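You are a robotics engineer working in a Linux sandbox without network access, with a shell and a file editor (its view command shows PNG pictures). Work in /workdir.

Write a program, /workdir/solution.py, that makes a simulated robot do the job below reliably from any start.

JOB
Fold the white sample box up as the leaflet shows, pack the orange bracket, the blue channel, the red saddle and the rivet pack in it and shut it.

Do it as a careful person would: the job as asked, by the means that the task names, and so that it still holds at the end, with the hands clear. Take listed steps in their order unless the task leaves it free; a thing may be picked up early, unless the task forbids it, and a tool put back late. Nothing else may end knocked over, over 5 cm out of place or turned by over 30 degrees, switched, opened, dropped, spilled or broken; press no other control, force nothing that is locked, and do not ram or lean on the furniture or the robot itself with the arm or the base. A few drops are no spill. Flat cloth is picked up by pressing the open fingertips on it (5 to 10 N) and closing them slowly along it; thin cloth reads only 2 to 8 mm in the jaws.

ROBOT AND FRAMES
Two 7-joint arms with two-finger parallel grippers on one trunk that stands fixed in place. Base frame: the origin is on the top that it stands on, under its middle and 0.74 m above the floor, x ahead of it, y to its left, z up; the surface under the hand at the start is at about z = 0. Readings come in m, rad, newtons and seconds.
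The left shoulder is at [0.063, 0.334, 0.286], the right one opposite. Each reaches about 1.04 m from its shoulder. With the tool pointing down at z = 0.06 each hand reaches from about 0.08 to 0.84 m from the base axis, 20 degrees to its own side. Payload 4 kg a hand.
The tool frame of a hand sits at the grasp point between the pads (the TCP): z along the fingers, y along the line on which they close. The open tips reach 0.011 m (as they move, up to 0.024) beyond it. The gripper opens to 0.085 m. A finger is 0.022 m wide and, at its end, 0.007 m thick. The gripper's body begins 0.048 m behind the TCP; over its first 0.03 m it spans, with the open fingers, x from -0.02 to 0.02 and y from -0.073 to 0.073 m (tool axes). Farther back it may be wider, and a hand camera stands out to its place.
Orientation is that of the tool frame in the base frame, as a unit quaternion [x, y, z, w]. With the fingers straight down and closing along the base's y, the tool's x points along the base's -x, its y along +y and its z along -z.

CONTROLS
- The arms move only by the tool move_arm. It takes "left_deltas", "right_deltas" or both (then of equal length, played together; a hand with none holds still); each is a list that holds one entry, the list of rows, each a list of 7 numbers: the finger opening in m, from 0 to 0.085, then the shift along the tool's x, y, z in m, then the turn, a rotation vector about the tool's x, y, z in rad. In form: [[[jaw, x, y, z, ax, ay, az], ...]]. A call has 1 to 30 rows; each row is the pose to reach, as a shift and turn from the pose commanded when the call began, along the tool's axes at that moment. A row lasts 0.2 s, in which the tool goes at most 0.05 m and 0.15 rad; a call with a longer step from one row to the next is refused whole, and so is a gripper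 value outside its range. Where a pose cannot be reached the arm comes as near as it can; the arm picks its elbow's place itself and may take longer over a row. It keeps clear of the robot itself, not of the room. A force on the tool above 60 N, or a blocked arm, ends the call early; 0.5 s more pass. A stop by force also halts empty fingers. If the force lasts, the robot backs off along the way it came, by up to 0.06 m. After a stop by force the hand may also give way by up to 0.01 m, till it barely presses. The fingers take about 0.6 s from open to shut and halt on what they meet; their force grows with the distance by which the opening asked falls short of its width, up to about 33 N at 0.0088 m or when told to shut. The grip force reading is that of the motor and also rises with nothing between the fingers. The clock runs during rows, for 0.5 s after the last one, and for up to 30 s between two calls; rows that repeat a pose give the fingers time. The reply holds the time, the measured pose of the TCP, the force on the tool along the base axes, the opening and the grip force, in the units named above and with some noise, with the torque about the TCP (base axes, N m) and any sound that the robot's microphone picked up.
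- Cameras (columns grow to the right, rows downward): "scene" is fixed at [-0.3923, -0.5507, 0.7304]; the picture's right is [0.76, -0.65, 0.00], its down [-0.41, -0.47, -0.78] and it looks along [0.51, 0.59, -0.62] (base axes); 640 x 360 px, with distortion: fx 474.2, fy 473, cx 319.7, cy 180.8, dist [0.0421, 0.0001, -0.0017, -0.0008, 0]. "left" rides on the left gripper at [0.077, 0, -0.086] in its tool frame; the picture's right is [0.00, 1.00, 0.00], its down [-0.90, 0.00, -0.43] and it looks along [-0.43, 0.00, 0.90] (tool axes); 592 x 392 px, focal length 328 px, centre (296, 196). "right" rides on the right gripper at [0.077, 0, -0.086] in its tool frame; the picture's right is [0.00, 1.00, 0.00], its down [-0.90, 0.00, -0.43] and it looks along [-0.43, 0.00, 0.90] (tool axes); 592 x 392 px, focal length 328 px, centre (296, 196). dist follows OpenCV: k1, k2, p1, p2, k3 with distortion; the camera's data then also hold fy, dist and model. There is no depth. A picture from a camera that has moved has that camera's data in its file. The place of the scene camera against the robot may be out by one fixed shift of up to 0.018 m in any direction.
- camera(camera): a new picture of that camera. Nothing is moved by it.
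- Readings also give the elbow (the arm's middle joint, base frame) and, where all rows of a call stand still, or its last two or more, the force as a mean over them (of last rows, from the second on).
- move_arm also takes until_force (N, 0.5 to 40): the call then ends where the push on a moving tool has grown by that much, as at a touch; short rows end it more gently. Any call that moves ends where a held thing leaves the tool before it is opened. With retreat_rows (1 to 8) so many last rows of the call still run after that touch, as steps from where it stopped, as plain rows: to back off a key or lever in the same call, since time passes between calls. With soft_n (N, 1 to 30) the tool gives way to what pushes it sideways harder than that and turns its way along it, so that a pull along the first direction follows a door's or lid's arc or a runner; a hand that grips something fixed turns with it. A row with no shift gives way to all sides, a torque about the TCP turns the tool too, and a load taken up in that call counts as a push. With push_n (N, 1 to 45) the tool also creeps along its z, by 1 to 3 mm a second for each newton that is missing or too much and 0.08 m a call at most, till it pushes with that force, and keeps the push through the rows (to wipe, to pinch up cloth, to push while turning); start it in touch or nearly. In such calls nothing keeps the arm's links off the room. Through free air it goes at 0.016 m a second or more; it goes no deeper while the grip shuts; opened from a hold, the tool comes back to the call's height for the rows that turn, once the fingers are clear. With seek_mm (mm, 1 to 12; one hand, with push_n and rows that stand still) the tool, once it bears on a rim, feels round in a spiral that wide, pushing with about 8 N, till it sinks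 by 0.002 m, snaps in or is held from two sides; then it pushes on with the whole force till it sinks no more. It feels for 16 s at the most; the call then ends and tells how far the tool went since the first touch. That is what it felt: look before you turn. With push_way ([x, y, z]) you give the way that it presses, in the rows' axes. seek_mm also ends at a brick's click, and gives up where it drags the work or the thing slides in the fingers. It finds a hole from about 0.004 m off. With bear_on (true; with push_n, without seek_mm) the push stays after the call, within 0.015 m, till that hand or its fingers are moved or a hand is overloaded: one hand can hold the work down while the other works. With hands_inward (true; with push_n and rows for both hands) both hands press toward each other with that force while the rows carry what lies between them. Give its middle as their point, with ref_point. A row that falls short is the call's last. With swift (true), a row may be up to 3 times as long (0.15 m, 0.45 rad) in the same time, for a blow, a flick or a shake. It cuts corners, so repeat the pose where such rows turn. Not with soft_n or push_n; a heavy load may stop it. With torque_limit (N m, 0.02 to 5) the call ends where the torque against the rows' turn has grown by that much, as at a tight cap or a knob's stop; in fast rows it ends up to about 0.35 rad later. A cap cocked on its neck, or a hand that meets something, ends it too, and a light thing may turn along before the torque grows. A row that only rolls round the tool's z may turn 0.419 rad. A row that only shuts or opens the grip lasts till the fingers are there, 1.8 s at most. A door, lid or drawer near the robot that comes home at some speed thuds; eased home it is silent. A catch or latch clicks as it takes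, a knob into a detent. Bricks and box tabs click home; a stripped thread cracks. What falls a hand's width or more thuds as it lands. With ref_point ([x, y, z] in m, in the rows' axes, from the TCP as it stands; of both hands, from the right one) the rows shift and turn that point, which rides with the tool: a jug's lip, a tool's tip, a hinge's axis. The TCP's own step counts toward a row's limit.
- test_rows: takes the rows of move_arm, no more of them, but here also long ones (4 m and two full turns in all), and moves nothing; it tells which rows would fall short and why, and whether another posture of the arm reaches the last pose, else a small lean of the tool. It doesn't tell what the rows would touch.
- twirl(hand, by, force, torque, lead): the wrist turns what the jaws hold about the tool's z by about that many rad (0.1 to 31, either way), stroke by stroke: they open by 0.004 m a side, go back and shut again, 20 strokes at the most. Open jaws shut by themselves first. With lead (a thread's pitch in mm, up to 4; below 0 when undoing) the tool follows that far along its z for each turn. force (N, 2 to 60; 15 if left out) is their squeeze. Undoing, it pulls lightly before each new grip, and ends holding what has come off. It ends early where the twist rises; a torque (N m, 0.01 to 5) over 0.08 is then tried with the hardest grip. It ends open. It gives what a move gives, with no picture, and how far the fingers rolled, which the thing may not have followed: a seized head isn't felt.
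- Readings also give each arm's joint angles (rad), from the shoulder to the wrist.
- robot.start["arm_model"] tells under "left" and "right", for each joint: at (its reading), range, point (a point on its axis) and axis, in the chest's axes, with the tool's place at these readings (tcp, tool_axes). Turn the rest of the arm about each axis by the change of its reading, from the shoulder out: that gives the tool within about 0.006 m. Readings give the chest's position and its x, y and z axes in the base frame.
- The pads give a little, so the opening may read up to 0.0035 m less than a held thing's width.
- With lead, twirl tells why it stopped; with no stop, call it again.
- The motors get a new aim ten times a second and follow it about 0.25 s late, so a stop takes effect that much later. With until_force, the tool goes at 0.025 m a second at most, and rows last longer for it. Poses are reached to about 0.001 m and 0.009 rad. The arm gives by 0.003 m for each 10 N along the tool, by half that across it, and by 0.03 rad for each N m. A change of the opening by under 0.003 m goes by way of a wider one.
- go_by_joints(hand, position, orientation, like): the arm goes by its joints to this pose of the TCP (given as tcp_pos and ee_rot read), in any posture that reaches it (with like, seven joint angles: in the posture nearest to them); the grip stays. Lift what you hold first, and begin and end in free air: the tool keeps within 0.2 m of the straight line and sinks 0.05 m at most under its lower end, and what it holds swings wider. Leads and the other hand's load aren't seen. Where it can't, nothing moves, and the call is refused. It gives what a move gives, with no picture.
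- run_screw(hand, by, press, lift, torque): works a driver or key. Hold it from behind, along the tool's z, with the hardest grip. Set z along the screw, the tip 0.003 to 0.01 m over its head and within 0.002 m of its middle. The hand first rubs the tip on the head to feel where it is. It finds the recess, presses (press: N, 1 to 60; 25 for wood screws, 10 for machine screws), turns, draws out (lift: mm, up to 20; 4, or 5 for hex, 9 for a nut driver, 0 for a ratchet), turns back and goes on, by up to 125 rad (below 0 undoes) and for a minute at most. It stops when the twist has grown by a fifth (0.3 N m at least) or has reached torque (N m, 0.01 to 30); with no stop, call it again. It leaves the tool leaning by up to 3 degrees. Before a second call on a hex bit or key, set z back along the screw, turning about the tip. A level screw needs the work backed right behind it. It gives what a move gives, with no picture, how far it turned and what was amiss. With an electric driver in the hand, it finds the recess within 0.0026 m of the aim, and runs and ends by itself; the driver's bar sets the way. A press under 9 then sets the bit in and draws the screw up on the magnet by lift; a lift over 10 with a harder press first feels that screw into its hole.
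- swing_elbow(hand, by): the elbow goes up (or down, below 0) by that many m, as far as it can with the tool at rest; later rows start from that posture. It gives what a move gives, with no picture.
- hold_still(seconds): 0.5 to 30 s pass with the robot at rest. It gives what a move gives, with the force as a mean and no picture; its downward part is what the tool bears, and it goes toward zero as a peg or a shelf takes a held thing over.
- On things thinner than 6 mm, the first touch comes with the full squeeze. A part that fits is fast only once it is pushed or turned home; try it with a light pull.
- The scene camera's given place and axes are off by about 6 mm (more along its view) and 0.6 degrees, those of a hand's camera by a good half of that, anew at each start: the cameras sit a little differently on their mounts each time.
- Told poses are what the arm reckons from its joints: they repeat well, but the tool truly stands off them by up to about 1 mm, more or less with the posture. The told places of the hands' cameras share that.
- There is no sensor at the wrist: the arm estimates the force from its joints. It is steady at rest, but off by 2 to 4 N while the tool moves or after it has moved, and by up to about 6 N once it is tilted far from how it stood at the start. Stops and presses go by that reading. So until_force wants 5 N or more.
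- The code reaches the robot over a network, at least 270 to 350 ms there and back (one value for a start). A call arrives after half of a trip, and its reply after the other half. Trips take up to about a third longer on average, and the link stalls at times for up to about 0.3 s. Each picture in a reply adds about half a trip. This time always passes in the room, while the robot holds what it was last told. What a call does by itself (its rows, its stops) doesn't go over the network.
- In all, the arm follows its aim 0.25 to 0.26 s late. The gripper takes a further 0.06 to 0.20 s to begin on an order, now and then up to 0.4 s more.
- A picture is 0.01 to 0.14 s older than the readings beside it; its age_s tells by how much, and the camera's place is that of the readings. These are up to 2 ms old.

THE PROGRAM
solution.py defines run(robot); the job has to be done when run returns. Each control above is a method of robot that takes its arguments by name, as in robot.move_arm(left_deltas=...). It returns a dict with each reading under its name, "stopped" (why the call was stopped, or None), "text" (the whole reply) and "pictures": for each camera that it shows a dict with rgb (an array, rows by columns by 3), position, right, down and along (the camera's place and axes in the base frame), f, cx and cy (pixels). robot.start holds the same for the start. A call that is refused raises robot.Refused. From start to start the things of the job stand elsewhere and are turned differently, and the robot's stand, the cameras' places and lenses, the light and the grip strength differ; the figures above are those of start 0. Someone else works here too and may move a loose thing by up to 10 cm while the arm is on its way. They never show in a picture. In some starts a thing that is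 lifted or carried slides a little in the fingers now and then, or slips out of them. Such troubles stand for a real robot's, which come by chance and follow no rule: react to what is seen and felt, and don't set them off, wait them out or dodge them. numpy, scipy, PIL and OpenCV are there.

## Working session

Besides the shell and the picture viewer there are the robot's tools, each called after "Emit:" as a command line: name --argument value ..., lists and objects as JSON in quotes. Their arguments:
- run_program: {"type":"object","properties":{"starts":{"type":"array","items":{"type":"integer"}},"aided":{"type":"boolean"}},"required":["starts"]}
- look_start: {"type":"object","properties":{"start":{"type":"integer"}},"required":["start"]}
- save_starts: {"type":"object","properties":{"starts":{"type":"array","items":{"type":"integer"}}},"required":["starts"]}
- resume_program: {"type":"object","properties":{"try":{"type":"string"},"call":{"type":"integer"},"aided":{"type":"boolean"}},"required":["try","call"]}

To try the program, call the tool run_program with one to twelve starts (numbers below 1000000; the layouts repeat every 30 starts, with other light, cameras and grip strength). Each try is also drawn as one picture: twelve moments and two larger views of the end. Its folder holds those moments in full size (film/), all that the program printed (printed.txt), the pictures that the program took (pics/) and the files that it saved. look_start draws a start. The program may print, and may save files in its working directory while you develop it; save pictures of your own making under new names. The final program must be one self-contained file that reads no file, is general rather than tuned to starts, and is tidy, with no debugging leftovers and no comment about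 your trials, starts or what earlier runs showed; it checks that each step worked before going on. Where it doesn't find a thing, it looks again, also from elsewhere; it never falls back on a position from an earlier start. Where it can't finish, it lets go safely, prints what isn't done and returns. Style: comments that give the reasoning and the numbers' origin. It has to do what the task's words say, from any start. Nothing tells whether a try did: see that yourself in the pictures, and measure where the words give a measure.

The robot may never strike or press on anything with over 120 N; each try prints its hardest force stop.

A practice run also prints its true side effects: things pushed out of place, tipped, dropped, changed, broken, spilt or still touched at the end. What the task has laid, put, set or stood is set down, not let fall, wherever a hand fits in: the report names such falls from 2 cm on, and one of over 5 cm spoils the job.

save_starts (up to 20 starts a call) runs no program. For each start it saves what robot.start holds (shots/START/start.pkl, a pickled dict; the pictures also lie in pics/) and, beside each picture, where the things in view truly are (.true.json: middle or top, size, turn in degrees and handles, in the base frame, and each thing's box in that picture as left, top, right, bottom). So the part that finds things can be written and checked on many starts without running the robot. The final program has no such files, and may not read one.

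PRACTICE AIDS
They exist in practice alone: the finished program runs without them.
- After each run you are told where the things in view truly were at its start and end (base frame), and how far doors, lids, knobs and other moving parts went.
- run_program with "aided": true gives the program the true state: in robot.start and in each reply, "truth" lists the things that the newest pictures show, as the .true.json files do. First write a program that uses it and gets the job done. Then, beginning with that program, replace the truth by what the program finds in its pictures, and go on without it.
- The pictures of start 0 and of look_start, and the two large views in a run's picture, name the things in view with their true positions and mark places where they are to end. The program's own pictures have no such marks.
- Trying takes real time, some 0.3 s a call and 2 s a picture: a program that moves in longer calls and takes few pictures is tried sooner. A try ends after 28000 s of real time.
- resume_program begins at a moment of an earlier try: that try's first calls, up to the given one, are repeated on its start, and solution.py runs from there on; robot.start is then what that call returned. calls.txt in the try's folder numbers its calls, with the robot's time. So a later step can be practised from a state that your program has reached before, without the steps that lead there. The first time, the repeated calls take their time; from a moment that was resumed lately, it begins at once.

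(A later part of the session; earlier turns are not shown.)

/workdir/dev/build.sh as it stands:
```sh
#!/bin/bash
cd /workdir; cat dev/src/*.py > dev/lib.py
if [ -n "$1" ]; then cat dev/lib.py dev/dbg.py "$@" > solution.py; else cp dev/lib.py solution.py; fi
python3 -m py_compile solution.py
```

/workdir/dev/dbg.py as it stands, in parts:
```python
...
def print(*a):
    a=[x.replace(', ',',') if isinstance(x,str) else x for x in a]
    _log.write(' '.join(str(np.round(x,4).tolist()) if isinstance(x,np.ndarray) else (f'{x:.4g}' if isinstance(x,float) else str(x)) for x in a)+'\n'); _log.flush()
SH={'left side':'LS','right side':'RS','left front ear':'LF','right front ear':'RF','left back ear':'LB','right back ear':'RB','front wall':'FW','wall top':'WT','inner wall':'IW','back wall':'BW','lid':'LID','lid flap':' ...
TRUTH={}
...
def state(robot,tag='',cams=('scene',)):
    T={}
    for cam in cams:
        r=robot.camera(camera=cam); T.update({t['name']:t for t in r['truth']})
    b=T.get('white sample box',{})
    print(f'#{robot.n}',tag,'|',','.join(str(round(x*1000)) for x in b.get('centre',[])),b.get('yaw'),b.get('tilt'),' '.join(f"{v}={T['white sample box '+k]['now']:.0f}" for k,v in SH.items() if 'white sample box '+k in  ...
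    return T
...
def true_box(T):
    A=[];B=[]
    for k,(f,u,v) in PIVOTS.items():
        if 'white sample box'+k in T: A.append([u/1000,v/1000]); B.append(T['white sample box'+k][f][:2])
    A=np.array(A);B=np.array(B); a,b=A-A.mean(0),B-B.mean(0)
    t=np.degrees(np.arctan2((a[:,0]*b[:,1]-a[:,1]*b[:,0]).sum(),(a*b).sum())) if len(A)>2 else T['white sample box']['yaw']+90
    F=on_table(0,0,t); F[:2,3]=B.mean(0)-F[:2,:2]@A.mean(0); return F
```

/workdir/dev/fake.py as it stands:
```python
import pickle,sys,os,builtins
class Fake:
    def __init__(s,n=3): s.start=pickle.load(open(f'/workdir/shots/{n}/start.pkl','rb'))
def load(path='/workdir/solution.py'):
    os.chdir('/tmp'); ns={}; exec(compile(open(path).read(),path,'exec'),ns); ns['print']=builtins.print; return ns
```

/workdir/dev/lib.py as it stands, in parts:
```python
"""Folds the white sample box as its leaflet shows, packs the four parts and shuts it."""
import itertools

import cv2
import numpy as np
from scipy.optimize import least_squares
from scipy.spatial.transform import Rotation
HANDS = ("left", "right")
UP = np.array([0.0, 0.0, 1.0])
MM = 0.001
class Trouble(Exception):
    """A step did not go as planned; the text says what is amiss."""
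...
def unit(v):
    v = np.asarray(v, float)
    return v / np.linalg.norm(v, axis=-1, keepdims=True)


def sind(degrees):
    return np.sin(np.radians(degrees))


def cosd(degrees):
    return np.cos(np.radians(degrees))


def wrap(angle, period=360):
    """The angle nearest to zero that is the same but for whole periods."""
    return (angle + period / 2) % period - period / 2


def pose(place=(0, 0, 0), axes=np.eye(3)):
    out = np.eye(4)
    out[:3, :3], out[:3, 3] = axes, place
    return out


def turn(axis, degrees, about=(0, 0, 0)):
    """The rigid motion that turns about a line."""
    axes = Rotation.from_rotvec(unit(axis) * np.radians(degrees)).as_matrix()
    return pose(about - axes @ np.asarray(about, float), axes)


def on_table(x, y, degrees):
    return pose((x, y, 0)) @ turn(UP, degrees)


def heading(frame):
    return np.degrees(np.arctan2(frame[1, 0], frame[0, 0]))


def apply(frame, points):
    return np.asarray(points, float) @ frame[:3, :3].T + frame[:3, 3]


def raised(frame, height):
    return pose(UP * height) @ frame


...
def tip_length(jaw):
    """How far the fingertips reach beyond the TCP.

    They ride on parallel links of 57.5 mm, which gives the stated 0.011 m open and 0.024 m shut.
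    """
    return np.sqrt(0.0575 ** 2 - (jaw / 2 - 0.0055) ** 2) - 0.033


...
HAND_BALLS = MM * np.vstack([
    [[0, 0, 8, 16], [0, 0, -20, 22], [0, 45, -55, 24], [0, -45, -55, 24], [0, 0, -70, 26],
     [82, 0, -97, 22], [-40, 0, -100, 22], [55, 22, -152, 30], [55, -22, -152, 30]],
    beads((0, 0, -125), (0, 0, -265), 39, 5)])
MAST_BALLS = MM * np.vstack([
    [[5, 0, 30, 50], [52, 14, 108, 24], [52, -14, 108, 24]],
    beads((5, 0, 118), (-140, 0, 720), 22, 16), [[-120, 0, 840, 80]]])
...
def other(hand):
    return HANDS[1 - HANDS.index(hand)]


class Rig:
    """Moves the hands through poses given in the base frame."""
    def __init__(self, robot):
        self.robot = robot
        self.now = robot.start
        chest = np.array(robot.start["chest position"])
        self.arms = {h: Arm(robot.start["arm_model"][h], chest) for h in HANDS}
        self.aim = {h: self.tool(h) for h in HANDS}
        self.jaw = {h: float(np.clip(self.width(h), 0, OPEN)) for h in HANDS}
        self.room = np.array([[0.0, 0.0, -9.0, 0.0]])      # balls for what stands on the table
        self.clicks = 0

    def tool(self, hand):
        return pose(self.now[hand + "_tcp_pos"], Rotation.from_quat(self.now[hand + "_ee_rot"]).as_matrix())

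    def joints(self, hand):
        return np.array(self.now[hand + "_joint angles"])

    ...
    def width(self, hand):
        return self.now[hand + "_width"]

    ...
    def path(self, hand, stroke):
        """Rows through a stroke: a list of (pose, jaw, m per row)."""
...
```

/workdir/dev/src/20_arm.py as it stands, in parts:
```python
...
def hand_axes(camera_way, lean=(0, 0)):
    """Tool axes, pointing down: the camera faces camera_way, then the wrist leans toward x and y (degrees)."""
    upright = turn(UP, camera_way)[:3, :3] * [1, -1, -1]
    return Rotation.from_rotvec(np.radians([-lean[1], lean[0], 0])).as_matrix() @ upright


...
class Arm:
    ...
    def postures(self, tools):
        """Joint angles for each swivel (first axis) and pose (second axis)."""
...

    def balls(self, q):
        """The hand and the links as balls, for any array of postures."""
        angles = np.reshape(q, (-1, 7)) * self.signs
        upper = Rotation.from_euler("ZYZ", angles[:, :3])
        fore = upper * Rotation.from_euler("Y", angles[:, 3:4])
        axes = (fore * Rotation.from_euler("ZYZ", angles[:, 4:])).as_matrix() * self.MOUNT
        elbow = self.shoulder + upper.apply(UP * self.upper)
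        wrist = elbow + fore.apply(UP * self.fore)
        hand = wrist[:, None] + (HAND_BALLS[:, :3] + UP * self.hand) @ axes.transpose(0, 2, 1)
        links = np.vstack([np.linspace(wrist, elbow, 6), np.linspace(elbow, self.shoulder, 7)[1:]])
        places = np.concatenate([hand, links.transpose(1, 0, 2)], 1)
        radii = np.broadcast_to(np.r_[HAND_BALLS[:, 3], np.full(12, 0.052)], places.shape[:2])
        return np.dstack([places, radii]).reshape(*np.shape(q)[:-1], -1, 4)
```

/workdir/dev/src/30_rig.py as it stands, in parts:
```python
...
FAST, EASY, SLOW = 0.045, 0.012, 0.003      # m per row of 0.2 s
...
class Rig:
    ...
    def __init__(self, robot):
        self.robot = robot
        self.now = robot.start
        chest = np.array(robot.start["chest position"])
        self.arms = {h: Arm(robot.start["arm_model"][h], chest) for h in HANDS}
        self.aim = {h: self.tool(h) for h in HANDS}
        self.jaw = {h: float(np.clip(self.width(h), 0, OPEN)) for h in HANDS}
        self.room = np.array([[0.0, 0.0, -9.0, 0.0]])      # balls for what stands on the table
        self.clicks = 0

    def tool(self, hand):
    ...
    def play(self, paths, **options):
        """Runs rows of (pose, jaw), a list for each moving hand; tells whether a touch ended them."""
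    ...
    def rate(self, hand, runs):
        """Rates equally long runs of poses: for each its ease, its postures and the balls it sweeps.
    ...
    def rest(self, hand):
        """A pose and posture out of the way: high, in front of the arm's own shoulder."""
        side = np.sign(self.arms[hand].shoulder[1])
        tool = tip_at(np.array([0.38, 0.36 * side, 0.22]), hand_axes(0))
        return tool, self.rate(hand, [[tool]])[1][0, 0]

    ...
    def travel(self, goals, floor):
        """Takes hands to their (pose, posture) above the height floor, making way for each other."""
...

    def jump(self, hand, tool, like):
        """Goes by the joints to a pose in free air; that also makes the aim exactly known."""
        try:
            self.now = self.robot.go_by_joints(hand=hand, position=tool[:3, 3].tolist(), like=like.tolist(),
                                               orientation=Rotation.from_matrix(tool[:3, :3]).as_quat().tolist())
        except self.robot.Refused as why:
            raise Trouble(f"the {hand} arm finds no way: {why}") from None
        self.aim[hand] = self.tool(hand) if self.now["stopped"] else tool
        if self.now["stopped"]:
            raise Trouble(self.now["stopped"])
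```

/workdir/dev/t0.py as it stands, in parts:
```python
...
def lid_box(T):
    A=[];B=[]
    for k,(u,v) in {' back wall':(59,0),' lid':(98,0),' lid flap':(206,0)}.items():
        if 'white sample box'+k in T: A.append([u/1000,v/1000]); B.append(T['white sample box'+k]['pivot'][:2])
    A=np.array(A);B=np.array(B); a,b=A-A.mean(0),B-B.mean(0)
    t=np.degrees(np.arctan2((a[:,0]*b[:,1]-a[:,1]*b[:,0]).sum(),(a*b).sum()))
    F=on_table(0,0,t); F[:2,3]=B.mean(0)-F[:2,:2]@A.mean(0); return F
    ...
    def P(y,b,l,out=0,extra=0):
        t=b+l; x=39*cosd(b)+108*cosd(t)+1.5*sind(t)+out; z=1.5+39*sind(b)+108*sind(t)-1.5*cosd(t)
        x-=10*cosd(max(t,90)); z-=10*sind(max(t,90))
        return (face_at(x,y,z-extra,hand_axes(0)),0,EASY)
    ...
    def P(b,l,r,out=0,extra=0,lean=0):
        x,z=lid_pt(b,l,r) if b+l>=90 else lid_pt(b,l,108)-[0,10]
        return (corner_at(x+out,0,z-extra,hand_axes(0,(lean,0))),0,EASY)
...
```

```bash
cd /workdir; python3 - <<'EOF'
import pickle,numpy as np,cv2
def get(r,n): 
    return [x for x in pickle.load(open(f'runs/{r}_start3/pics.pkl','rb')) if x[0]==n][0][2]['rgb'][:,:,::-1]
for r in('030','040','041'): print(r,[(x[0],x[1][0]) for x in pickle.load(open(f'runs/{r}_start3/pics.pkl','rb')) if x[1]!='scene'])
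cv2.imwrite('v/a.png',np.vstack([np.hstack([get('030',8),get('030',30)]),np.hstack([get('040',30),get('040',31)])]))
EOF
```

```text
030 [(8, 'l'), (19, 'r'), (30, 'r'), (51, 'r'), (53, 'r'), (57, 'l'), (59, 'l'), (61, 'l'), (63, 'l'), (65, 'l'), (67, 'l'), (69, 'l'), (71, 'l'), (73, 'l')]
040 [(6, 'l'), (8, 'l'), (10, 'l'), (12, 'l'), (14, 'l'), (16, 'l'), (18, 'l'), (20, 'l'), (22, 'l'), (24, 'l'), (26, 'l'), (30, 'l'), (31, 'r')]
041 [(23, 'l'), (24, 'r'), (37, 'l'), (42, 'r'), (53, 'r'), (58, 'l'), (70, 'l'), (75, 'r')]
```

View /workdir/v/a.png

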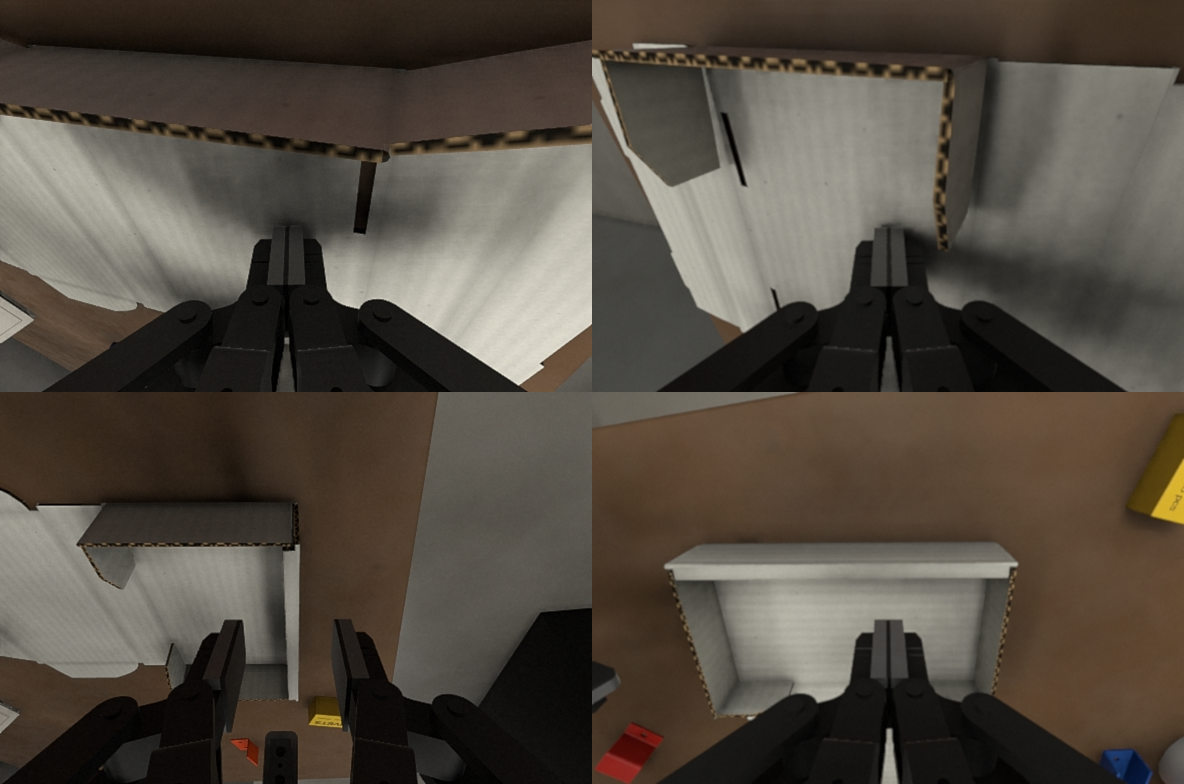

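```bash
cd /workdir; mkdir -p dev/old && cp -r dev/src dev/old/ && cp dev/t0.py dev/old/ && cat > dev/src/40_box.py <<'EOF'
# ---------------------------------------------------------------- the box
# The blank is given lying flat, in mm: origin on the table under the base's middle, u toward the
# lid, v to the left. The figures are measured from close pictures of the flat blank.

CARD = 3.0              # thickness; the creases bend about its middle
HALF = CARD / 2
WALL = 39.0             # height of the walls, from crease to crease or edge
DEPTH, WIDTH = 118.0, 193.0
EAR_AT = 55.7           # the ears' creases, from the middle of a side
ROLL_TOP, INNER = 7.0, 37.5
LID, WING, FLAP = 108.0, 30.0, 31.0

SIDES = {1: "left side", -1: "right side"}
WINGS = {1: "left wing", -1: "right wing"}
EARS = {(1, 1): "left back ear", (1, -1): "left front ear", (-1, 1): "right back ear", (-1, -1): "right front ear"}


class Panel:
    """A stiff piece of the card, joined to its parent by a crease."""

    def __init__(self, parent, crease, corners):
        self.parent = parent
        # The crease's frame: origin on the table, x outward over the panel, y along the crease.
        self.crease = on_table(crease[0] * MM, crease[1] * MM, crease[2])
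        self.corners = cv2.convexHull(np.float32(corners))[:, 0].astype(float) * MM
        self.runs = np.roll(self.corners, -1, 0) - self.corners
        self.normals = unit(self.runs[:, ::-1] * [1, -1])

    def fold(self, degrees):
        return turn(-self.crease[:3, 1], degrees, self.crease[:3, 3] + UP * HALF * MM)

    def covers(self, points):
        return (points[:, :2] @ self.normals.T <= (self.corners * self.normals).sum(1)).all(1)


def make_panels():
    def both(*corners):
        return [(u, v * side) for u, v in corners for side in (1, -1)]

    panels = {
        "base": Panel(None, (0, 0, 0), both((-59, 96.5), (59, 96.5))),
        "front wall": Panel("base", (-59, 0, 180), both((-59, 97.5), (-98, 97.5))),
        "wall top": Panel("front wall", (-98, 0, 180), both((-98, 92.5), (-105, 92.5))),
        "inner wall": Panel("wall top", (-105, 0, 180), both((-105, 92.5), (-142.5, 90))),
        "back wall": Panel("base", (59, 0, 0), both((59, 96), (98, 96))),
        "lid": Panel("back wall", (98, 0, 0), both((98, 92), (206, 92))),
        "flap": Panel("lid", (206, 0, 0), both((206, 86), (237, 77)))}
    for s in (1, -1):
        panels[SIDES[s]] = Panel("base", (0, 96.5 * s, 90 * s),
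                                 [(u, v * s) for u in (-EAR_AT, EAR_AT) for v in (96.5, 135.5)])
        wing = [(109, 92), (116, 108), (128, 118), (142, 122), (191, 122), (202, 92)]
        panels[WINGS[s]] = Panel("lid", (165, 92 * s, 90 * s), np.multiply(wing, (1, s)))
    for (s, end), name in EARS.items():
        ear = [(EAR_AT, 99), (105.5, 99), (105.5, 123), (86, 133), (EAR_AT, 133)]
        panels[name] = Panel(SIDES[s], (EAR_AT * end, 116 * s, 90 - 90 * end), np.multiply(ear, (end, s)))
    return panels


PANELS = make_panels()


def cut_edges(name):
    """Points every 5 mm along a panel's cut edges, and the outward direction at each."""
    panel, points, outward = PANELS[name], [], []
    for corner, run, normal in zip(panel.corners, panel.runs, panel.normals):
        n = int(np.linalg.norm(run) / 0.005)
        points += [[*(corner + run * (k + 0.5) / n), HALF * MM] for k in range(n)]
        outward += [[*normal, 0]] * n
    points, outward = np.array(points), np.array(outward)
    cut = ~np.any([p.covers(points + outward * MM) for p in PANELS.values()], 0)
    if name == "inner wall":
        cut &= np.abs(np.abs(points[:, 1]) - 0.052) > 0.02      # its two tabs stand out there
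    return points[cut], outward[cut]


CUTS = {name: cut_edges(name) for name in PANELS}


class Box:
    """Where the box lies and how far each crease is folded (degrees; 0 is flat, 90 square)."""

    def __init__(self, frame, angles=None, ground="base"):
        self.frame, self.ground = frame, ground      # ground is the panel that lies on the table
        self.angles = angles or dict.fromkeys(PANELS, 0.0)

    def at(self, frame):
        return Box(frame, self.angles, self.ground)

    def folded(self, angles):
        return Box(self.frame, {**self.angles, **angles}, self.ground)

    def crease(self, name):
        return self.frame @ PANELS[name].crease

    @functools.cached_property
    def places(self):
        """For each panel, the motion from the flat blank to where it is now."""
        own = {None: np.eye(4)}
        for name, panel in PANELS.items():
            own[name] = own[panel.parent] @ panel.fold(self.angles[name]) if self.angles[name] else own[panel.parent]
        root = self.frame @ np.linalg.inv(own[self.ground])
        return {name: root @ own[name] for name in PANELS}

    def edges(self, names=PANELS):
        """Points on the cut edges, the outward directions there, and their panels' inner normals."""
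        points = [apply(self.places[n], CUTS[n][0]) for n in names]
        outward = [CUTS[n][1] @ self.places[n][:3, :3].T for n in names]
        normals = [np.tile(self.places[n][:3, 2], (len(CUTS[n][0]), 1)) for n in names]
        return np.vstack(points), np.vstack(outward), np.vstack(normals)

    def sight(self, eye, points):
        """Tells for each point whether card lies in front of it, and whether card lies behind it."""
        front, behind = np.zeros((2, len(points)), bool)
        reach = np.linalg.norm(points - eye, axis=1)
        for name, place in self.places.items():
            start, ends = ((p - place[:3, 3]) @ place[:3, :3] for p in (eye, points))
            share = (HALF * MM - start[2]) / (ends[:, 2] - start[2] + 1e-9)
            hit = PANELS[name].covers(start + share[:, None] * (ends - start))
            front |= hit & ((share - 1) * reach < -CARD * MM)
            behind |= hit & ((share - 1) * reach >= -CARD * MM)
        return front, behind


EOF
cat > dev/src/45_sight.py <<'EOF'
# ---------------------------------------------------------------- seeing

CELL = 0.004                                # m; the table is mapped in such squares
MAP_FROM, MAP_SIZE = np.array([-0.3, -0.7]), (250, 350)


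def cell_of(points):
    """The map's index of places, as a pair of arrays."""
    index = np.rint((np.asarray(points)[..., :2] - MAP_FROM) / CELL).astype(int)
    return tuple(np.moveaxis(np.clip(index, 0, np.subtract(MAP_SIZE, 1)), -1, 0))


def nudge(six):
    return pose(six[:3], Rotation.from_rotvec(six[3:]).as_matrix())


class View:
    """A hand camera's picture, with the robot itself masked out."""

    def __init__(self, hand, picture, mounts, tool, jaw, balls):
        self.hand, self.mounts = hand, mounts
        self.told = pose(picture["position"], np.transpose([picture[k] for k in ("right", "down", "along")]))
        self.focal, self.middle = picture["f"], np.array([picture["cx"], picture["cy"]]) - 0.5
        # The card is slightly warm in colour; this balance makes it grey.
        rgb = np.float32(picture["rgb"] / np.array([1.04, 1, 0.93]))
        hue, self.colour, self.light = cv2.split(cv2.cvtColor(cv2.GaussianBlur(rgb, (0, 0), 0.8), cv2.COLOR_RGB2HSV))
        self.hue = wrap(hue - 100) + 100
        # Both the table and the card's cut edges are brown, so blue sets the white faces off
        # from them; its logarithm makes that contrast the same in light and shade.
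        self.white = np.log(cv2.GaussianBlur(rgb[..., 2], (0, 0), 0.6) + 10)
        self.table = np.float32((self.colour > 0.25) & (np.abs(self.hue - 26) < 14) & (self.light > 20))
        self.clear = np.ones(hue.shape, np.float32)
        self.clear[290:] = 0        # the gripper's links fill the rows below
        for side in (1, -1):
            pad = itertools.product((-0.013, 0.014), side * (jaw / 2 + np.array([-0.003, 0.016])),
                                    (-0.02, tip_length(jaw) + 0.003))
            cv2.fillConvexPoly(self.clear, cv2.convexHull(np.int32(self.pixels(apply(tool, list(pad))))), 0)
        rays = unit(np.dstack([*(np.mgrid[:hue.shape[0], :hue.shape[1]][::-1] - self.middle[:, None, None]),
                               np.full(hue.shape, self.focal)])) @ self.told[:3, :3].T
        for ball in balls:
            line = ball[:3] - self.told[:3, 3]
            self.clear[rays @ line > np.sqrt(max(line @ line - (ball[3] + 0.008) ** 2, 0))] = 0

    @property
    def camera(self):
        return self.told @ nudge(self.mounts[self.hand])

    def pixels(self, points):
        camera = self.camera
        local = (points - camera[:3, 3]) @ camera[:3, :3]
        return self.middle + self.focal * local[..., :2] / np.maximum(local[..., 2:], 0.001)

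    def place(self, pixel, height):
        """The point at a height that a pixel shows."""
        camera = self.camera
        ray = camera[:3, :3] @ [*(pixel - self.middle), self.focal]
        return camera[:3, 3] + ray * (height - camera[2, 3]) / ray[2]


def sample(image, pixels):
    return map_coordinates(image, np.moveaxis(pixels, -1, 0)[::-1], order=1)


def table_map(views, height=0.0):
    """The plane at a height, from above: 1 where table shows there, -1 where it does not, 0 unseen."""
    places = np.dstack([*(np.mgrid[:MAP_SIZE[0], :MAP_SIZE[1]] * CELL + MAP_FROM[:, None, None]),
                        np.full(MAP_SIZE, height)])
    total, count = 0, 0
    for view in views:
        pixels = view.pixels(places)
        seen = sample(view.clear, pixels)
        total, count = total + seen * (2 * sample(view.table, pixels) - 1), count + seen
    return total / np.maximum(count, 1)


def search_box(views, box):
    """Rough places of the box, one for each half turn: table just outside its edges, none just inside."""
    points, outward, normals = (a[::2] for a in box.at(np.eye(4)).edges())
    step = 0.007 * unit((outward - normals) * [1, 1, 0] + 1e-6)
    levels = np.rint(points[:, 2] / 0.02).astype(int)
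    maps = {k: np.pad(table_map(views, k * 0.02), 70) for k in set(levels)}
    found = []
    for degrees in range(0, 360, 3):
        score = np.zeros(MAP_SIZE)
        for sign in (1, -1):
            shifts = np.rint(apply(turn(UP, degrees), points + sign * step) / CELL).astype(int) + 70
            for level, (i, j, _) in zip(levels, shifts):
                score += sign * maps[level][i:i + MAP_SIZE[0], j:j + MAP_SIZE[1]]
        found.append((score.max(), *(MAP_FROM + CELL * np.array(np.unravel_index(score.argmax(), MAP_SIZE))), degrees))
    best = max(found)
    rival = max(f for f in found if abs(wrap(f[3] - best[3])) > 90)
    return [box.at(on_table(*f[1:])) for f in (best, rival)]


def rims(view, box, names=PANELS):
    """Where a view should show white card next to brown.

    A cut edge has a rim on each face. If the edge is turned toward the camera, the rim on the face
    in view counts, and the other one too where card lies behind it. If it is turned away, only
    the first one does, and only against the table. Gives the edge points' indices, their faces
    (1 inner, -1 outer), their pixels, and the directions from white to brown in the picture.
    """
    points, outward, normals = (np.tile(a, (2, 1)) for a in box.edges(names))
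    index, face = np.arange(len(points)) % (len(points) // 2), np.repeat([1, -1], len(points) // 2)
    normals = normals * face[:, None]
    points = points + normals * HALF * MM
    eye = view.camera[:3, 3]
    toward = unit(eye - points)
    face_shown, edge_shown = (normals * toward).sum(1), (outward * toward).sum(1)
    brown = unit(outward * face_shown[:, None] - normals * edge_shown[:, None])
    hidden, backed = box.sight(eye, points - brown * 2 * MM)
    covered, on_card = box.sight(eye, points + brown * 4 * MM)
    pixels = view.pixels(points)
    valid = np.where(edge_shown > 0.45, backed, (face_shown > 0.3) & ~on_card & ~covered)
    valid &= ~hidden & (sample(view.clear, pixels) > 0.99)
    along = unit(view.pixels(points + np.cross(normals, outward) * MM) - pixels + 1e-9)
    across = along[:, ::-1] * [1, -1]
    across *= np.sign(((view.pixels(points + brown * MM) - pixels) * across).sum(1))[:, None]
    return index[valid], face[valid], pixels[valid], across[valid]


def contrast(view, pixels, across, offsets):
    """The fall from white to brown at offsets across rims, averaged a little along them."""
    places = pixels[:, None] + offsets[:, None] * across[:, None]
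    places = places + np.array([-2, 0, 2])[:, None, None, None] * (across[:, None, ::-1] * [1, -1])
    inner, outer = places - across[:, None], places + across[:, None]
    clear = (sample(view.clear, inner) * sample(view.clear, outer)).min(0) > 0.99
    return (sample(view.white, inner) - sample(view.white, outer)).mean(0) * clear


def match_rims(view, box, reach):
    """Pairs the rims with the edges within reach (pixels) of them; also gives how far off each is."""
    index, face, pixels, across = rims(view, box)
    offsets = np.arange(-reach, reach + 0.1, 0.25)
    falls = contrast(view, pixels, across, offsets)
    off = offsets[(falls * (1 - 0.3 * np.abs(offsets) / reach)).argmax(1)]
    found = falls.max(1) > 0.2        # white against table gives about 0.7, a crease's shadow 0.1
    return (index[found], face[found], (pixels + off[:, None] * across)[found], across[found]), np.where(found, off, 99)


def fit_box(views, box, creases=(), calibrate=False):
    """Fits the box's place and the given creases to the pictures, and the cameras' mounts if asked.

    Gives the box and the share of its rims that the pictures show where they should be.
    """
    mounts, first = views[0].mounts, box

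    def build(x):
        if calibrate:
            mounts.update(zip(HANDS, x[-12:].reshape(2, 6) * MM))
        return first.at(first.frame @ on_table(x[0] * MM, x[1] * MM, x[2])).folded(
            {name: first.angles[name] + change for name, change in zip(creases, x[3:])})

    def misses(x):
        points, _, normals = build(x).edges()
        out = [((view.pixels(points[i] + normals[i] * face[:, None] * HALF * MM) - target) * across).sum(1)
               for view, (i, face, target, across) in zip(views, matches)]
        return np.concatenate(out + [x / spread])

    # What the pictures leave open stays as it was: mm and degrees, then mm and mrad of the mounts.
    spread = np.array([20, 20, 10] + [10] * len(creases) + [8, 8, 8, 15, 15, 15] * 2 * calibrate)
    x = np.zeros(len(spread))
    for reach in (10, 5, 3):
        matches = [match_rims(view, build(x), reach)[0] for view in views]
        x = least_squares(misses, x, loss="cauchy", f_scale=reach / 5, max_nfev=12).x
    box = build(x)
    off = np.concatenate([match_rims(view, box, 4)[1] for view in views])
    return box, (np.abs(off) < 2).sum() / max(len(off), 40)


def scan_crease(views, box, name, angles, shown=None):
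    """The box with that angle of one crease at which the pictures show its panel's rims best."""
    def score(angle):
        trial = box.folded({name: angle})
        return sum(np.clip(contrast(view, *rims(view, trial, shown or [name])[2:], np.array([-1.0, 0, 1])).max(1) - 0.1,
                           -0.1, 0.3).sum() for view in views)
    return box.folded({name: float(max(angles, key=score))})


EOF
python3 - <<'EOF'
s=open('dev/src/10_head.py').read()
s=s.replace("import itertools\n","import functools\nimport itertools\n").replace("from scipy.optimize","from scipy.ndimage import map_coordinates\nfrom scipy.optimize")
open('dev/src/10_head.py','w').write(s)
EOF
cat > dev/off.py <<'EOF'
# offline helpers
import sys,pickle,glob,json,time,os
sys.path.insert(0,'/workdir/dev')
src=''.join(open(f).read() for f in sorted(glob.glob('/workdir/dev/src/*.py'))); open('/workdir/dev/lib.py','w').write(src)
from lib import *
from fake import Fake
TN={n:'white sample box '+n.replace('flap','lid flap').replace(' wing',' lid wing') for n in PANELS if n!='base'}
BP=json.load(open('/workdir/dev/boxposes.json'))
def mkview(x,mounts,g=Rig(Fake(3))):
    g.now=x[4]; h=x[1]
    balls=np.vstack([MAST_BALLS,g.arms[other(h)].balls(g.joints(other(h))),g.arms[h].balls(g.joints(h))[len(HAND_BALLS):]]+[a.foot for a in g.arms.values()])
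    v=View(h,x[2],mounts,g.tool(h),g.width(h),balls); v.rgb=x[2]['rgb']; v.truth={t['name']:t for t in x[3] or []}; v.n=x[0]; return v
def views_of(run,want=None,mounts=None):
    mounts=mounts if mounts is not None else {h:np.zeros(6) for h in HANDS}
    return [mkview(x,mounts) for x in pickle.load(open(f'/workdir/runs/{run}/pics.pkl','rb')) if x[1]!='scene' and x[4] and (want is None or x[0] in want)]
def draw(v,box=None,k=2):
    im=cv2.resize((v.rgb[:,:,::-1]*(0.55+0.45*v.clear[...,None])).astype(np.uint8),None,fx=k,fy=k,interpolation=cv2.INTER_CUBIC)
    if box:
        i,f,p,a=rims(v,box); off=match_rims(v,box,4)[1]
        for q,o in zip(p,off): cv2.circle(im,tuple(int(t) for t in (q+.5)*k),1,(0,255,0) if abs(o)<2 else (0,0,255),-1)
    cv2.putText(im,str(v.n),(5,25),0,.8,(0,255,255),2); return im
def sheet(ims,n=2,scale=1):
    ims=list(ims)
    while len(ims)%n: ims.append(ims[0]*0)
    cv2.imwrite('/workdir/v/a.png',cv2.resize(np.vstack([np.hstack(ims[i:i+n]) for i in range(0,len(ims),n)]),None,fx=scale,fy=scale,interpolation=cv2.INTER_AREA))
def xyh(F): return [round(float(v),1) for v in (F[0,3]*1000,F[1,3]*1000,heading(F))]
EOF
cat > /tmp/a.py <<'EOF'
import sys; sys.path.insert(0,'/workdir/dev')
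from off import *
ims=[]
for n in (0,2,4,6,9,12,15,18,21,28):
    t=time.time(); V=views_of(f'057_start{n}'); t1=time.time()
    C=search_box(V,Box(np.eye(4))); t2=time.time()
    R=[fit_box(V,c) for c in C]; t3=time.time()
    b=BP[str(n)]; T=on_table(b[0],b[1],np.degrees(b[2]))
    box,q=max(R,key=lambda r:r[1]); b2,q2=fit_box(V,box,calibrate=True)
    print(n,[round(float(r[1]),2) for r in R],xyh(np.linalg.inv(T)@box.frame),xyh(np.linalg.inv(T)@b2.frame),round(q2,2),np.round([t1-t,t2-t1,t3-t2],1))
    if n in(4,15): ims+=[draw(v,b2,1) for v in V[2:]]
sheet(ims)
EOF
python3 /tmp/a.py
```

```text
0 [0.57, 0.3] [0.7, 0.2, 0.2] [15.4, 10.7, -0.0] 0.93 [0.2 1.8 0.2]
2 [0.64, 0.26] [2.9, 0.0, -0.0] [16.7, 4.1, -0.1] 0.96 [0.2 1.9 0.2]
4 [0.71, 0.29] [9.3, 1.4, -0.2] [-7.1, 5.3, 0.1] 0.98 [0.1 1.8 0.2]
6 [0.52, 0.29] [-0.5, -0.5, 0.3] [12.5, 9.5, -0.3] 0.94 [0.1 1.7 0.2]
9 [0.48, 0.27] [-0.3, 2.9, 0.3] [-0.6, -2.6, 0.1] 0.97 [0.1 1.7 0.2]
12 [0.72, 0.29] [3.5, -0.4, 0.2] [-2.0, 8.7, 0.1] 0.98 [0.1 1.6 0.2]
15 [0.79, 0.33] [-0.4, 2.3, 0.5] [3.5, 7.6, 0.4] 0.93 [0.1 1.6 0.2]
18 [0.62, 0.4] [0.2, 1.4, 0.2] [-7.0, -4.8, -0.1] 0.97 [0.1 1.6 0.2]
21 [0.76, 0.38] [-2.7, -0.9, -0.0] [-14.8, -2.7, -0.2] 0.98 [0.1 1.6 0.2]
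28 [0.78, 0.35] [-0.9, -1.3, -0.4] [-7.2, 6.9, 0.3] 0.96 [0.1 1.7 0.2]
```

View /workdir/v/a.png

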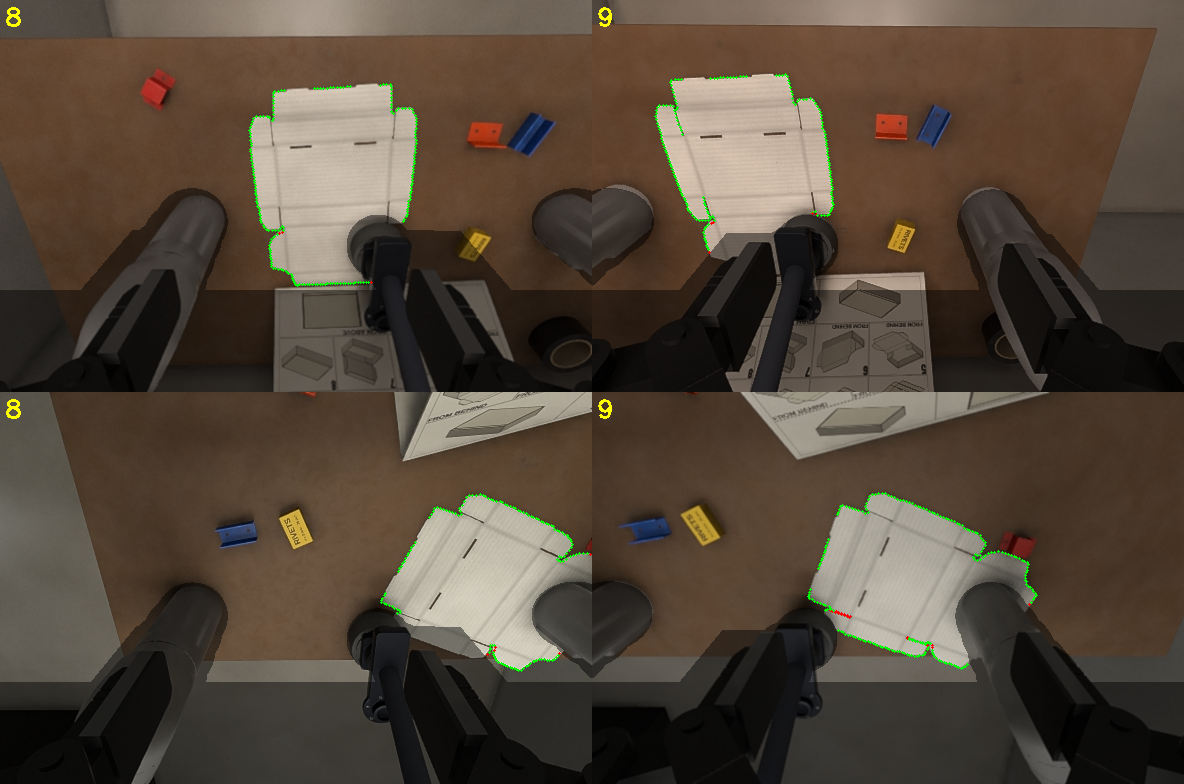

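```bash
cd /workdir; cat > /tmp/a.py <<'EOF'
import sys; sys.path.insert(0,'/workdir/dev')
from off import *
def solo_mount(v,box):
    m=v.mounts
    def f(x):
        m[v.hand]=x*MM; P,_,N=box.edges(); i,fa,t,a=M
        return ((v.pixels(P[i]+N[i]*fa[:,None]*HALF*MM)-t)*a).sum(1)
    x=np.zeros(6)
    for r in (10,5,3): m[v.hand]=x*MM; M=match_rims(v,box,r)[0]; x=least_squares(lambda x:np.r_[f(x),x/5],x,loss='cauchy',f_scale=r/5).x
    return x.round(1).tolist(),round(float(np.median(abs(f(x)))),2),len(M[0])
for n in (0,2,4,9,21):
    b=BP[str(n)]; T=on_table(b[0],b[1],np.degrees(b[2]))
    for v in views_of(f'057_start{n}'):
        v.mounts[v.hand]=np.zeros(6); bx,q=fit_box([v],Box(T))
        print(n,v.n,v.hand,xyh(np.linalg.inv(T)@bx.frame),round(q,2),*solo_mount(v,Box(T)), (np.linalg.inv(pose(v.told[:3,3]))@pose())[0,0])
EOF
python3 /tmp/a.py
```

```text
0 4 left [1.3, -2.4, -0.4] 1.0 [-1.2, 1.0, 2.1, -0.3, -1.5, -0.8] 0.03 41 1.0
0 5 right [-1.3, 8.1, -0.5] 0.88 [4.7, 1.7, 16.0, -0.5, 0.9, -1.9] 0.23 66 1.0
0 8 left [3.1, -0.8, 0.2] 0.77 [3.6, -8.7, 11.4, -5.7, 1.7, 9.8] 0.23 193 1.0
0 9 right [2.8, 4.9, -0.4] 0.51 [2.7, -10.1, 11.5, -14.3, 0.6, -4.4] 0.18 204 1.0
2 4 left [0.6, -2.6, 0.9] 0.98 [1.1, 0.6, 12.0, -0.4, 0.5, 1.0] 0.06 45 1.0
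2 5 right [3.9, 1.2, -0.4] 0.96 [-0.9, 4.1, 8.5, -0.6, -0.9, -2.3] 0.05 54 1.0
2 8 left [2.1, -1.5, -0.8] 0.68 [8.5, -10.1, 5.9, -13.3, -14.2, 1.2] 0.23 232 1.0
2 9 right [4.8, 1.2, 0.6] 0.79 [-1.0, -5.3, 8.4, -11.7, 0.2, -3.2] 0.25 219 1.0
4 4 left [8.7, 2.1, -0.3] 0.42 [-2.0, -8.0, 0.6, 0.7, -1.2, -0.4] 0.1 17 1.0
4 5 right [-8.9, 1.7, 0.5] 0.2 [-0.0, 9.1, -0.2, -0.6, -0.1, -0.1] 0.01 8 1.0
4 8 left [9.4, -0.4, 0.2] 0.72 [6.6, -12.0, 3.0, -3.3, -12.6, 0.1] 0.22 199 1.0
4 9 right [-7.6, 1.4, 0.0] 0.93 [-10.8, -1.9, -6.7, -19.1, 19.9, 1.9] 0.24 177 1.0
9 4 left [-5.1, -4.7, 0.3] 0.97 [2.8, 5.7, -2.1, -0.9, 0.5, 0.6] 0.19 62 1.0
9 5 right [-0.9, 6.4, 0.7] 0.96 [-4.2, 1.0, 0.9, -1.0, 0.3, 11.1] 0.2 44 1.0
9 8 left [-5.0, -3.6, -0.0] 0.85 [4.2, 3.0, -4.8, -3.1, -2.9, -2.0] 0.22 228 1.0
9 9 right [3.1, 3.3, 0.5] 0.96 [-7.9, -5.4, -6.8, -9.1, 9.1, 11.6] 0.27 214 1.0
21 4 left [-4.5, -2.9, -0.3] 0.9 [0.2, 2.7, -10.2, -1.2, -0.0, -0.8] 0.04 36 1.0
21 5 right [1.6, -0.0, 0.8] 0.02 [0.5, -1.5, 0.5, 0.8, 0.3, 0.1] 0.05 2 1.0
21 8 left [-3.0, -0.6, -0.1] 0.98 [13.6, 1.8, -0.6, -1.5, -22.7, -7.9] 0.22 207 1.0
21 9 right [-0.7, -4.9, 0.1] 0.66 [-4.1, -6.2, 13.7, -6.2, -0.2, -1.1] 0.21 162 1.0
```

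```bash
cd /workdir; python3 - <<'EOF'
s=open('dev/src/20_arm.py').read()
a=s.index("    def balls(self, q):")
s=s[:a]+'''    def chain(self, q):
        """The elbows, the wrists and the tool axes of a list of postures."""
        angles = np.reshape(q, (-1, 7)) * self.signs
        upper = Rotation.from_euler("ZYZ", angles[:, :3])
        fore = upper * Rotation.from_euler("Y", angles[:, 3:4])
        axes = (fore * Rotation.from_euler("ZYZ", angles[:, 4:])).as_matrix() * self.MOUNT
        elbow = self.shoulder + upper.apply(UP * self.upper)
        return elbow, elbow + fore.apply(UP * self.fore), axes

    def tool(self, q):
        _, (wrist,), (axes,) = self.chain(q)
        return pose(wrist + self.hand * axes[:, 2], axes)

    def balls(self, q):
        """The hand and the links as balls, for any array of postures."""
        elbow, wrist, axes = self.chain(q)
        hand = wrist[:, None] + (HAND_BALLS[:, :3] + UP * self.hand) @ axes.transpose(0, 2, 1)
        links = np.vstack([np.linspace(wrist, elbow, 6), np.linspace(elbow, self.shoulder, 7)[1:]])
        places = np.concatenate([hand, links.transpose(1, 0, 2)], 1)
        radii = np.broadcast_to(np.r_[HAND_BALLS[:, 3], np.full(12, 0.052)], places.shape[:2])
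        return np.dstack([places, radii]).reshape(*np.shape(q)[:-1], -1, 4)


'''
open('dev/src/20_arm.py','w').write(s)
s=open('dev/src/30_rig.py').read()
a=s.index("    def jump(self")
s=s[:a]+'''    def jump(self, hand, tool, like, splits=2):
        """Goes by the joints to a pose in free air; that also makes the aim exactly known."""
        try:
            self.now = self.robot.go_by_joints(hand=hand, position=tool[:3, 3].tolist(), like=like.tolist(),
                                               orientation=Rotation.from_matrix(tool[:3, :3]).as_quat().tolist())
        except self.robot.Refused as why:
            if not splits:
                raise Trouble(f"the {hand} arm finds no way: {why}") from None
            # A long way bulges more than the robot allows; its halves bulge a quarter as much.
            midway = (self.joints(hand) + like) / 2
            self.jump(hand, self.arms[hand].tool(midway), midway, splits - 1)
            self.jump(hand, tool, like, splits - 1)
        self.aim[hand] = self.tool(hand) if self.now["stopped"] else tool
        if self.now["stopped"]:
            raise Trouble(self.now["stopped"])

    def look(self, hand):
        """A picture from a hand's camera."""
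        body = [MAST_BALLS, self.arms[hand].balls(self.joints(hand))[len(HAND_BALLS):],
                self.arms[other(hand)].balls(self.joints(other(hand)))] + [arm.foot for arm in self.arms.values()]
        picture = self.robot.camera(camera=hand)["pictures"][hand]
        return View(hand, picture, self.mounts, self.tool(hand), self.width(hand), np.vstack(body))


'''
s=s.replace("        self.clicks = 0\n","        self.mounts = {h: np.zeros(6) for h in HANDS}      # how each camera sits off its told pose\n        self.clicks = 0\n")
open('dev/src/30_rig.py','w').write(s)
EOF
cat > dev/t.py <<'EOF'
def viewpoint(target,axes,distance):
    return pose(target-axes@(np.array([0.077,0,-0.086])+distance*np.array([-sind(14),0,cosd(14)])),axes)
def test(robot):
    g=Rig(robot); B=true_box(TRUTH)
    g.play({h:g.path(h,[(raised(g.aim[h],0.35-g.aim[h][2,3]),0,FAST)])*1 for h in HANDS})
    for h in HANDS:
        g.travel({other(h):g.rest(other(h))},0.1)
        s=1 if h=='left' else -1
        for way in (60,0,-60,-120,-180):
            for d,l in ((0.36,(0,0)),(0.2,(10,-10*s))):
                t=viewpoint(apply(B,[0,0,0] if d>.3 else [-0.08,0.06*s,0]),hand_axes(way*s,l),d)
                e,q,b=g.rate(h,[[t]])
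                if e[0]>0.3: g.travel({h:(t,q[0,0])},0.04); state(robot,f'{way} {d}',[h])
EOF
dev/build.sh dev/t0.py dev/t.py
```

```text
(no output)
```

Emit:
run_program --starts '[16,24]' --aided true

```text
start 16: the program ran to its end; ended at 119 s after 43 calls; force stops 0; side effects: none; picture: runs/058_start16/film.png
truly, at the start (base frame, m): white sample box middle [0.19, 0.05, 0.002], turned 92.0 degrees; orange bracket middle [0.282, -0.323, 0.014], turned 170.0 degrees; white sample box inside top [0.188, 0.05, 0.003], turned 92.0 degrees; blue channel middle [0.252, -0.218, 0.012], turned 64.0 degrees; red saddle middle [0.082, 0.204, 0.012], turned -58.0 degrees; rivet pack middle [0.02, -0.232, 0.012], turned -70.0 degrees; white sample box inner wall middle [0.314, 0.055, 0.002], turned to 0.0 degrees (shut 90.0, open 0.0); white sample box wall top middle [0.291, 0.054, 0.002], turned to -0.0 degrees (shut 90.0, open 0.0); white sample box front wall middle [0.269, 0.053, 0.002], turned to -0.0 degrees (shut 90.0, open 0.0); white sample box left front ear middle [0.274, -0.062, 0.002], turned to 0.0 degrees (shut 90.0, open 0.0); white sample box right front ear middle [0.265, 0.169, 0.002], turned to 0.0 degrees (shut 90.0, open 0.0)
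truly, at the end (base frame, m): white sample box middle [0.19, 0.05, 0.002], turned 92.0 degrees; orange bracket middle [0.282, -0.323, 0.014], turned 170.0 degrees; white sample box inside top [0.188, 0.05, 0.003], turned 92.0 degrees; blue channel middle [0.252, -0.218, 0.012], turned 64.0 degrees; red saddle middle [0.082, 0.204, 0.012], turned -58.0 degrees; rivet pack middle [0.02, -0.232, 0.012], turned -70.0 degrees; white sample box right front ear middle [0.265, 0.169, 0.002], turned to 0.0 degrees (shut 90.0, open 0.0); white sample box inner wall middle [0.314, 0.055, 0.002], turned to 0.0 degrees (shut 90.0, open 0.0); white sample box wall top middle [0.291, 0.054, 0.002], turned to -0.0 degrees (shut 90.0, open 0.0); white sample box front wall middle [0.269, 0.053, 0.002], turned to -0.0 degrees (shut 90.0, open 0.0); white sample box right side middle [0.185, 0.167, 0.002], turned to 0.0 degrees (shut 90.0, open 0.0); white sample box left front ear middle [0.274, -0.062, 0.002], turned to 0.0 degrees (shut 90.0, open 0.0); white sample box right back ear middle [0.107, 0.163, 0.002], turned to 0.0 degrees (shut 90.0, open 0.0); white sample box back wall middle [0.111, 0.047, 0.002], turned to -0.0 degrees (shut 90.0, open 0.0); white sample box left side middle [0.194, -0.066, 0.002], turned to 0.0 degrees (shut 90.0, open 0.0); white sample box right lid wing middle [0.031, 0.15, 0.002], turned to 0.0 degrees (shut 90.0, open 0.0)
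truly, parts that move: white sample box inner wall turns from 90 (shut) to 0 (open) degrees: 0 at the start, 0 to 0 on the way, 0 at the end; white sample box wall top turns from 90 (shut) to 0 (open) degrees: -0 at the start, -0 to -0 on the way, -0 at the end; white sample box front wall turns from 90 (shut) to 0 (open) degrees: -0 at the start, -0 to -0 on the way, -0 at the end; white sample box left front ear turns from 90 (shut) to 0 (open) degrees: 0 at the start, 0 to 0 on the way, 0 at the end; white sample box right front ear turns from 90 (shut) to 0 (open) degrees: 0 at the start, 0 to 0 on the way, 0 at the end; white sample box left side turns from 90 (shut) to 0 (open) degrees: 0 at the start, 0 to 0 on the way, 0 at the end; white sample box back wall turns from 90 (shut) to 0 (open) degrees: -0 at the start, -0 to -0 on the way, -0 at the end; white sample box right side turns from 90 (shut) to 0 (open) degrees: 0 at the start, 0 to 0 on the way, 0 at the end

start 24: the program ran to its end; ended at 115 s after 37 calls; force stops 0; side effects: none; picture: runs/058_start24/film.png
truly, at the start (base frame, m): white sample box middle [0.153, -0.07, 0.002], turned -92.0 degrees; orange bracket middle [0.356, 0.232, 0.014], turned 97.0 degrees; white sample box inside top [0.155, -0.07, 0.003], turned -92.0 degrees; blue channel middle [0.17, 0.259, 0.012], turned 124.0 degrees; red saddle middle [0.139, -0.24, 0.012], turned 133.0 degrees; rivet pack middle [0.063, 0.207, 0.012], turned -91.0 degrees; leaflet middle [0.518, -0.012, 0.133], turned -90.0 degrees; white sample box lid flap middle [0.374, -0.08, 0.002], turned to 0.0 degrees (shut 90.0, open 0.0); white sample box lid middle [0.305, -0.077, 0.002], turned to -0.0 degrees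 (shut 90.0, open 0.0); duct tape middle [0.54, 0.47, 0.024], turned -90.0 degrees; white sample box left lid wing middle [0.312, 0.029, 0.002], turned to 0.0 degrees (shut 90.0, open 0.0); white sample box right lid wing middle [0.303, -0.183, 0.002], turned to 0.0 degrees (shut 90.0, open 0.0); white sample box back wall middle [0.232, -0.074, 0.002], turned to -0.0 degrees (shut 90.0, open 0.0); white sample box left back ear middle [0.236, 0.042, 0.002], turned to 0.0 degrees (shut 90.0, open 0.0); white sample box right back ear middle [0.226, -0.189, 0.002], turned to 0.0 degrees (shut 90.0, open 0.0)
truly, at the end (base frame, m): white sample box middle [0.153, -0.07, 0.002], turned -92.0 degrees; orange bracket middle [0.356, 0.232, 0.014], turned 97.0 degrees; white sample box inside top [0.155, -0.07, 0.003], turned -92.0 degrees; blue channel middle [0.17, 0.259, 0.012], turned 124.0 degrees; red saddle middle [0.139, -0.24, 0.012], turned 133.0 degrees; rivet pack middle [0.063, 0.207, 0.012], turned -91.0 degrees; white sample box front wall middle [0.074, -0.067, 0.002], turned to -0.0 degrees (shut 90.0, open 0.0); white sample box wall top middle [0.051, -0.066, 0.002], turned to -0.0 degrees (shut 90.0, open 0.0); white sample box right side middle [0.148, -0.186, 0.002], turned to 0.0 degrees (shut 90.0, open 0.0); white sample box right front ear middle [0.068, -0.183, 0.002], turned to 0.0 degrees (shut 90.0, open 0.0); white sample box inner wall middle [0.029, -0.065, 0.002], turned to 0.0 degrees (shut 90.0, open 0.0); white sample box back wall middle [0.232, -0.074, 0.002], turned to -0.0 degrees (shut 90.0, open 0.0); white sample box right back ear middle [0.226, -0.189, 0.002], turned to 0.0 degrees (shut 90.0, open 0.0); white sample box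 left side middle [0.158, 0.046, 0.002], turned to 0.0 degrees (shut 90.0, open 0.0); white sample box left front ear middle [0.078, 0.049, 0.002], turned to 0.0 degrees (shut 90.0, open 0.0); white sample box lid middle [0.305, -0.077, 0.002], turned to -0.0 degrees (shut 90.0, open 0.0)
truly, parts that move: white sample box lid flap turns from 90 (shut) to 0 (open) degrees: 0 at the start, 0 to 0 on the way, 0 at the end; white sample box lid turns from 90 (shut) to 0 (open) degrees: -0 at the start, -0 to -0 on the way, -0 at the end; white sample box left lid wing turns from 90 (shut) to 0 (open) degrees: 0 at the start, 0 to 0 on the way, 0 at the end; white sample box right lid wing turns from 90 (shut) to 0 (open) degrees: 0 at the start, 0 to 0 on the way, 0 at the end; white sample box back wall turns from 90 (shut) to 0 (open) degrees: -0 at the start, -0 to -0 on the way, -0 at the end; white sample box left back ear turns from 90 (shut) to 0 (open) degrees: 0 at the start, 0 to 0 on the way, 0 at the end; white sample box right back ear turns from 90 (shut) to 0 (open) degrees: 0 at the start, 0 to 0 on the way, 0 at the end; white sample box right side turns from 90 (shut) to 0 (open) degrees: 0 at the start, 0 to 0 on the way, 0 at the end
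```

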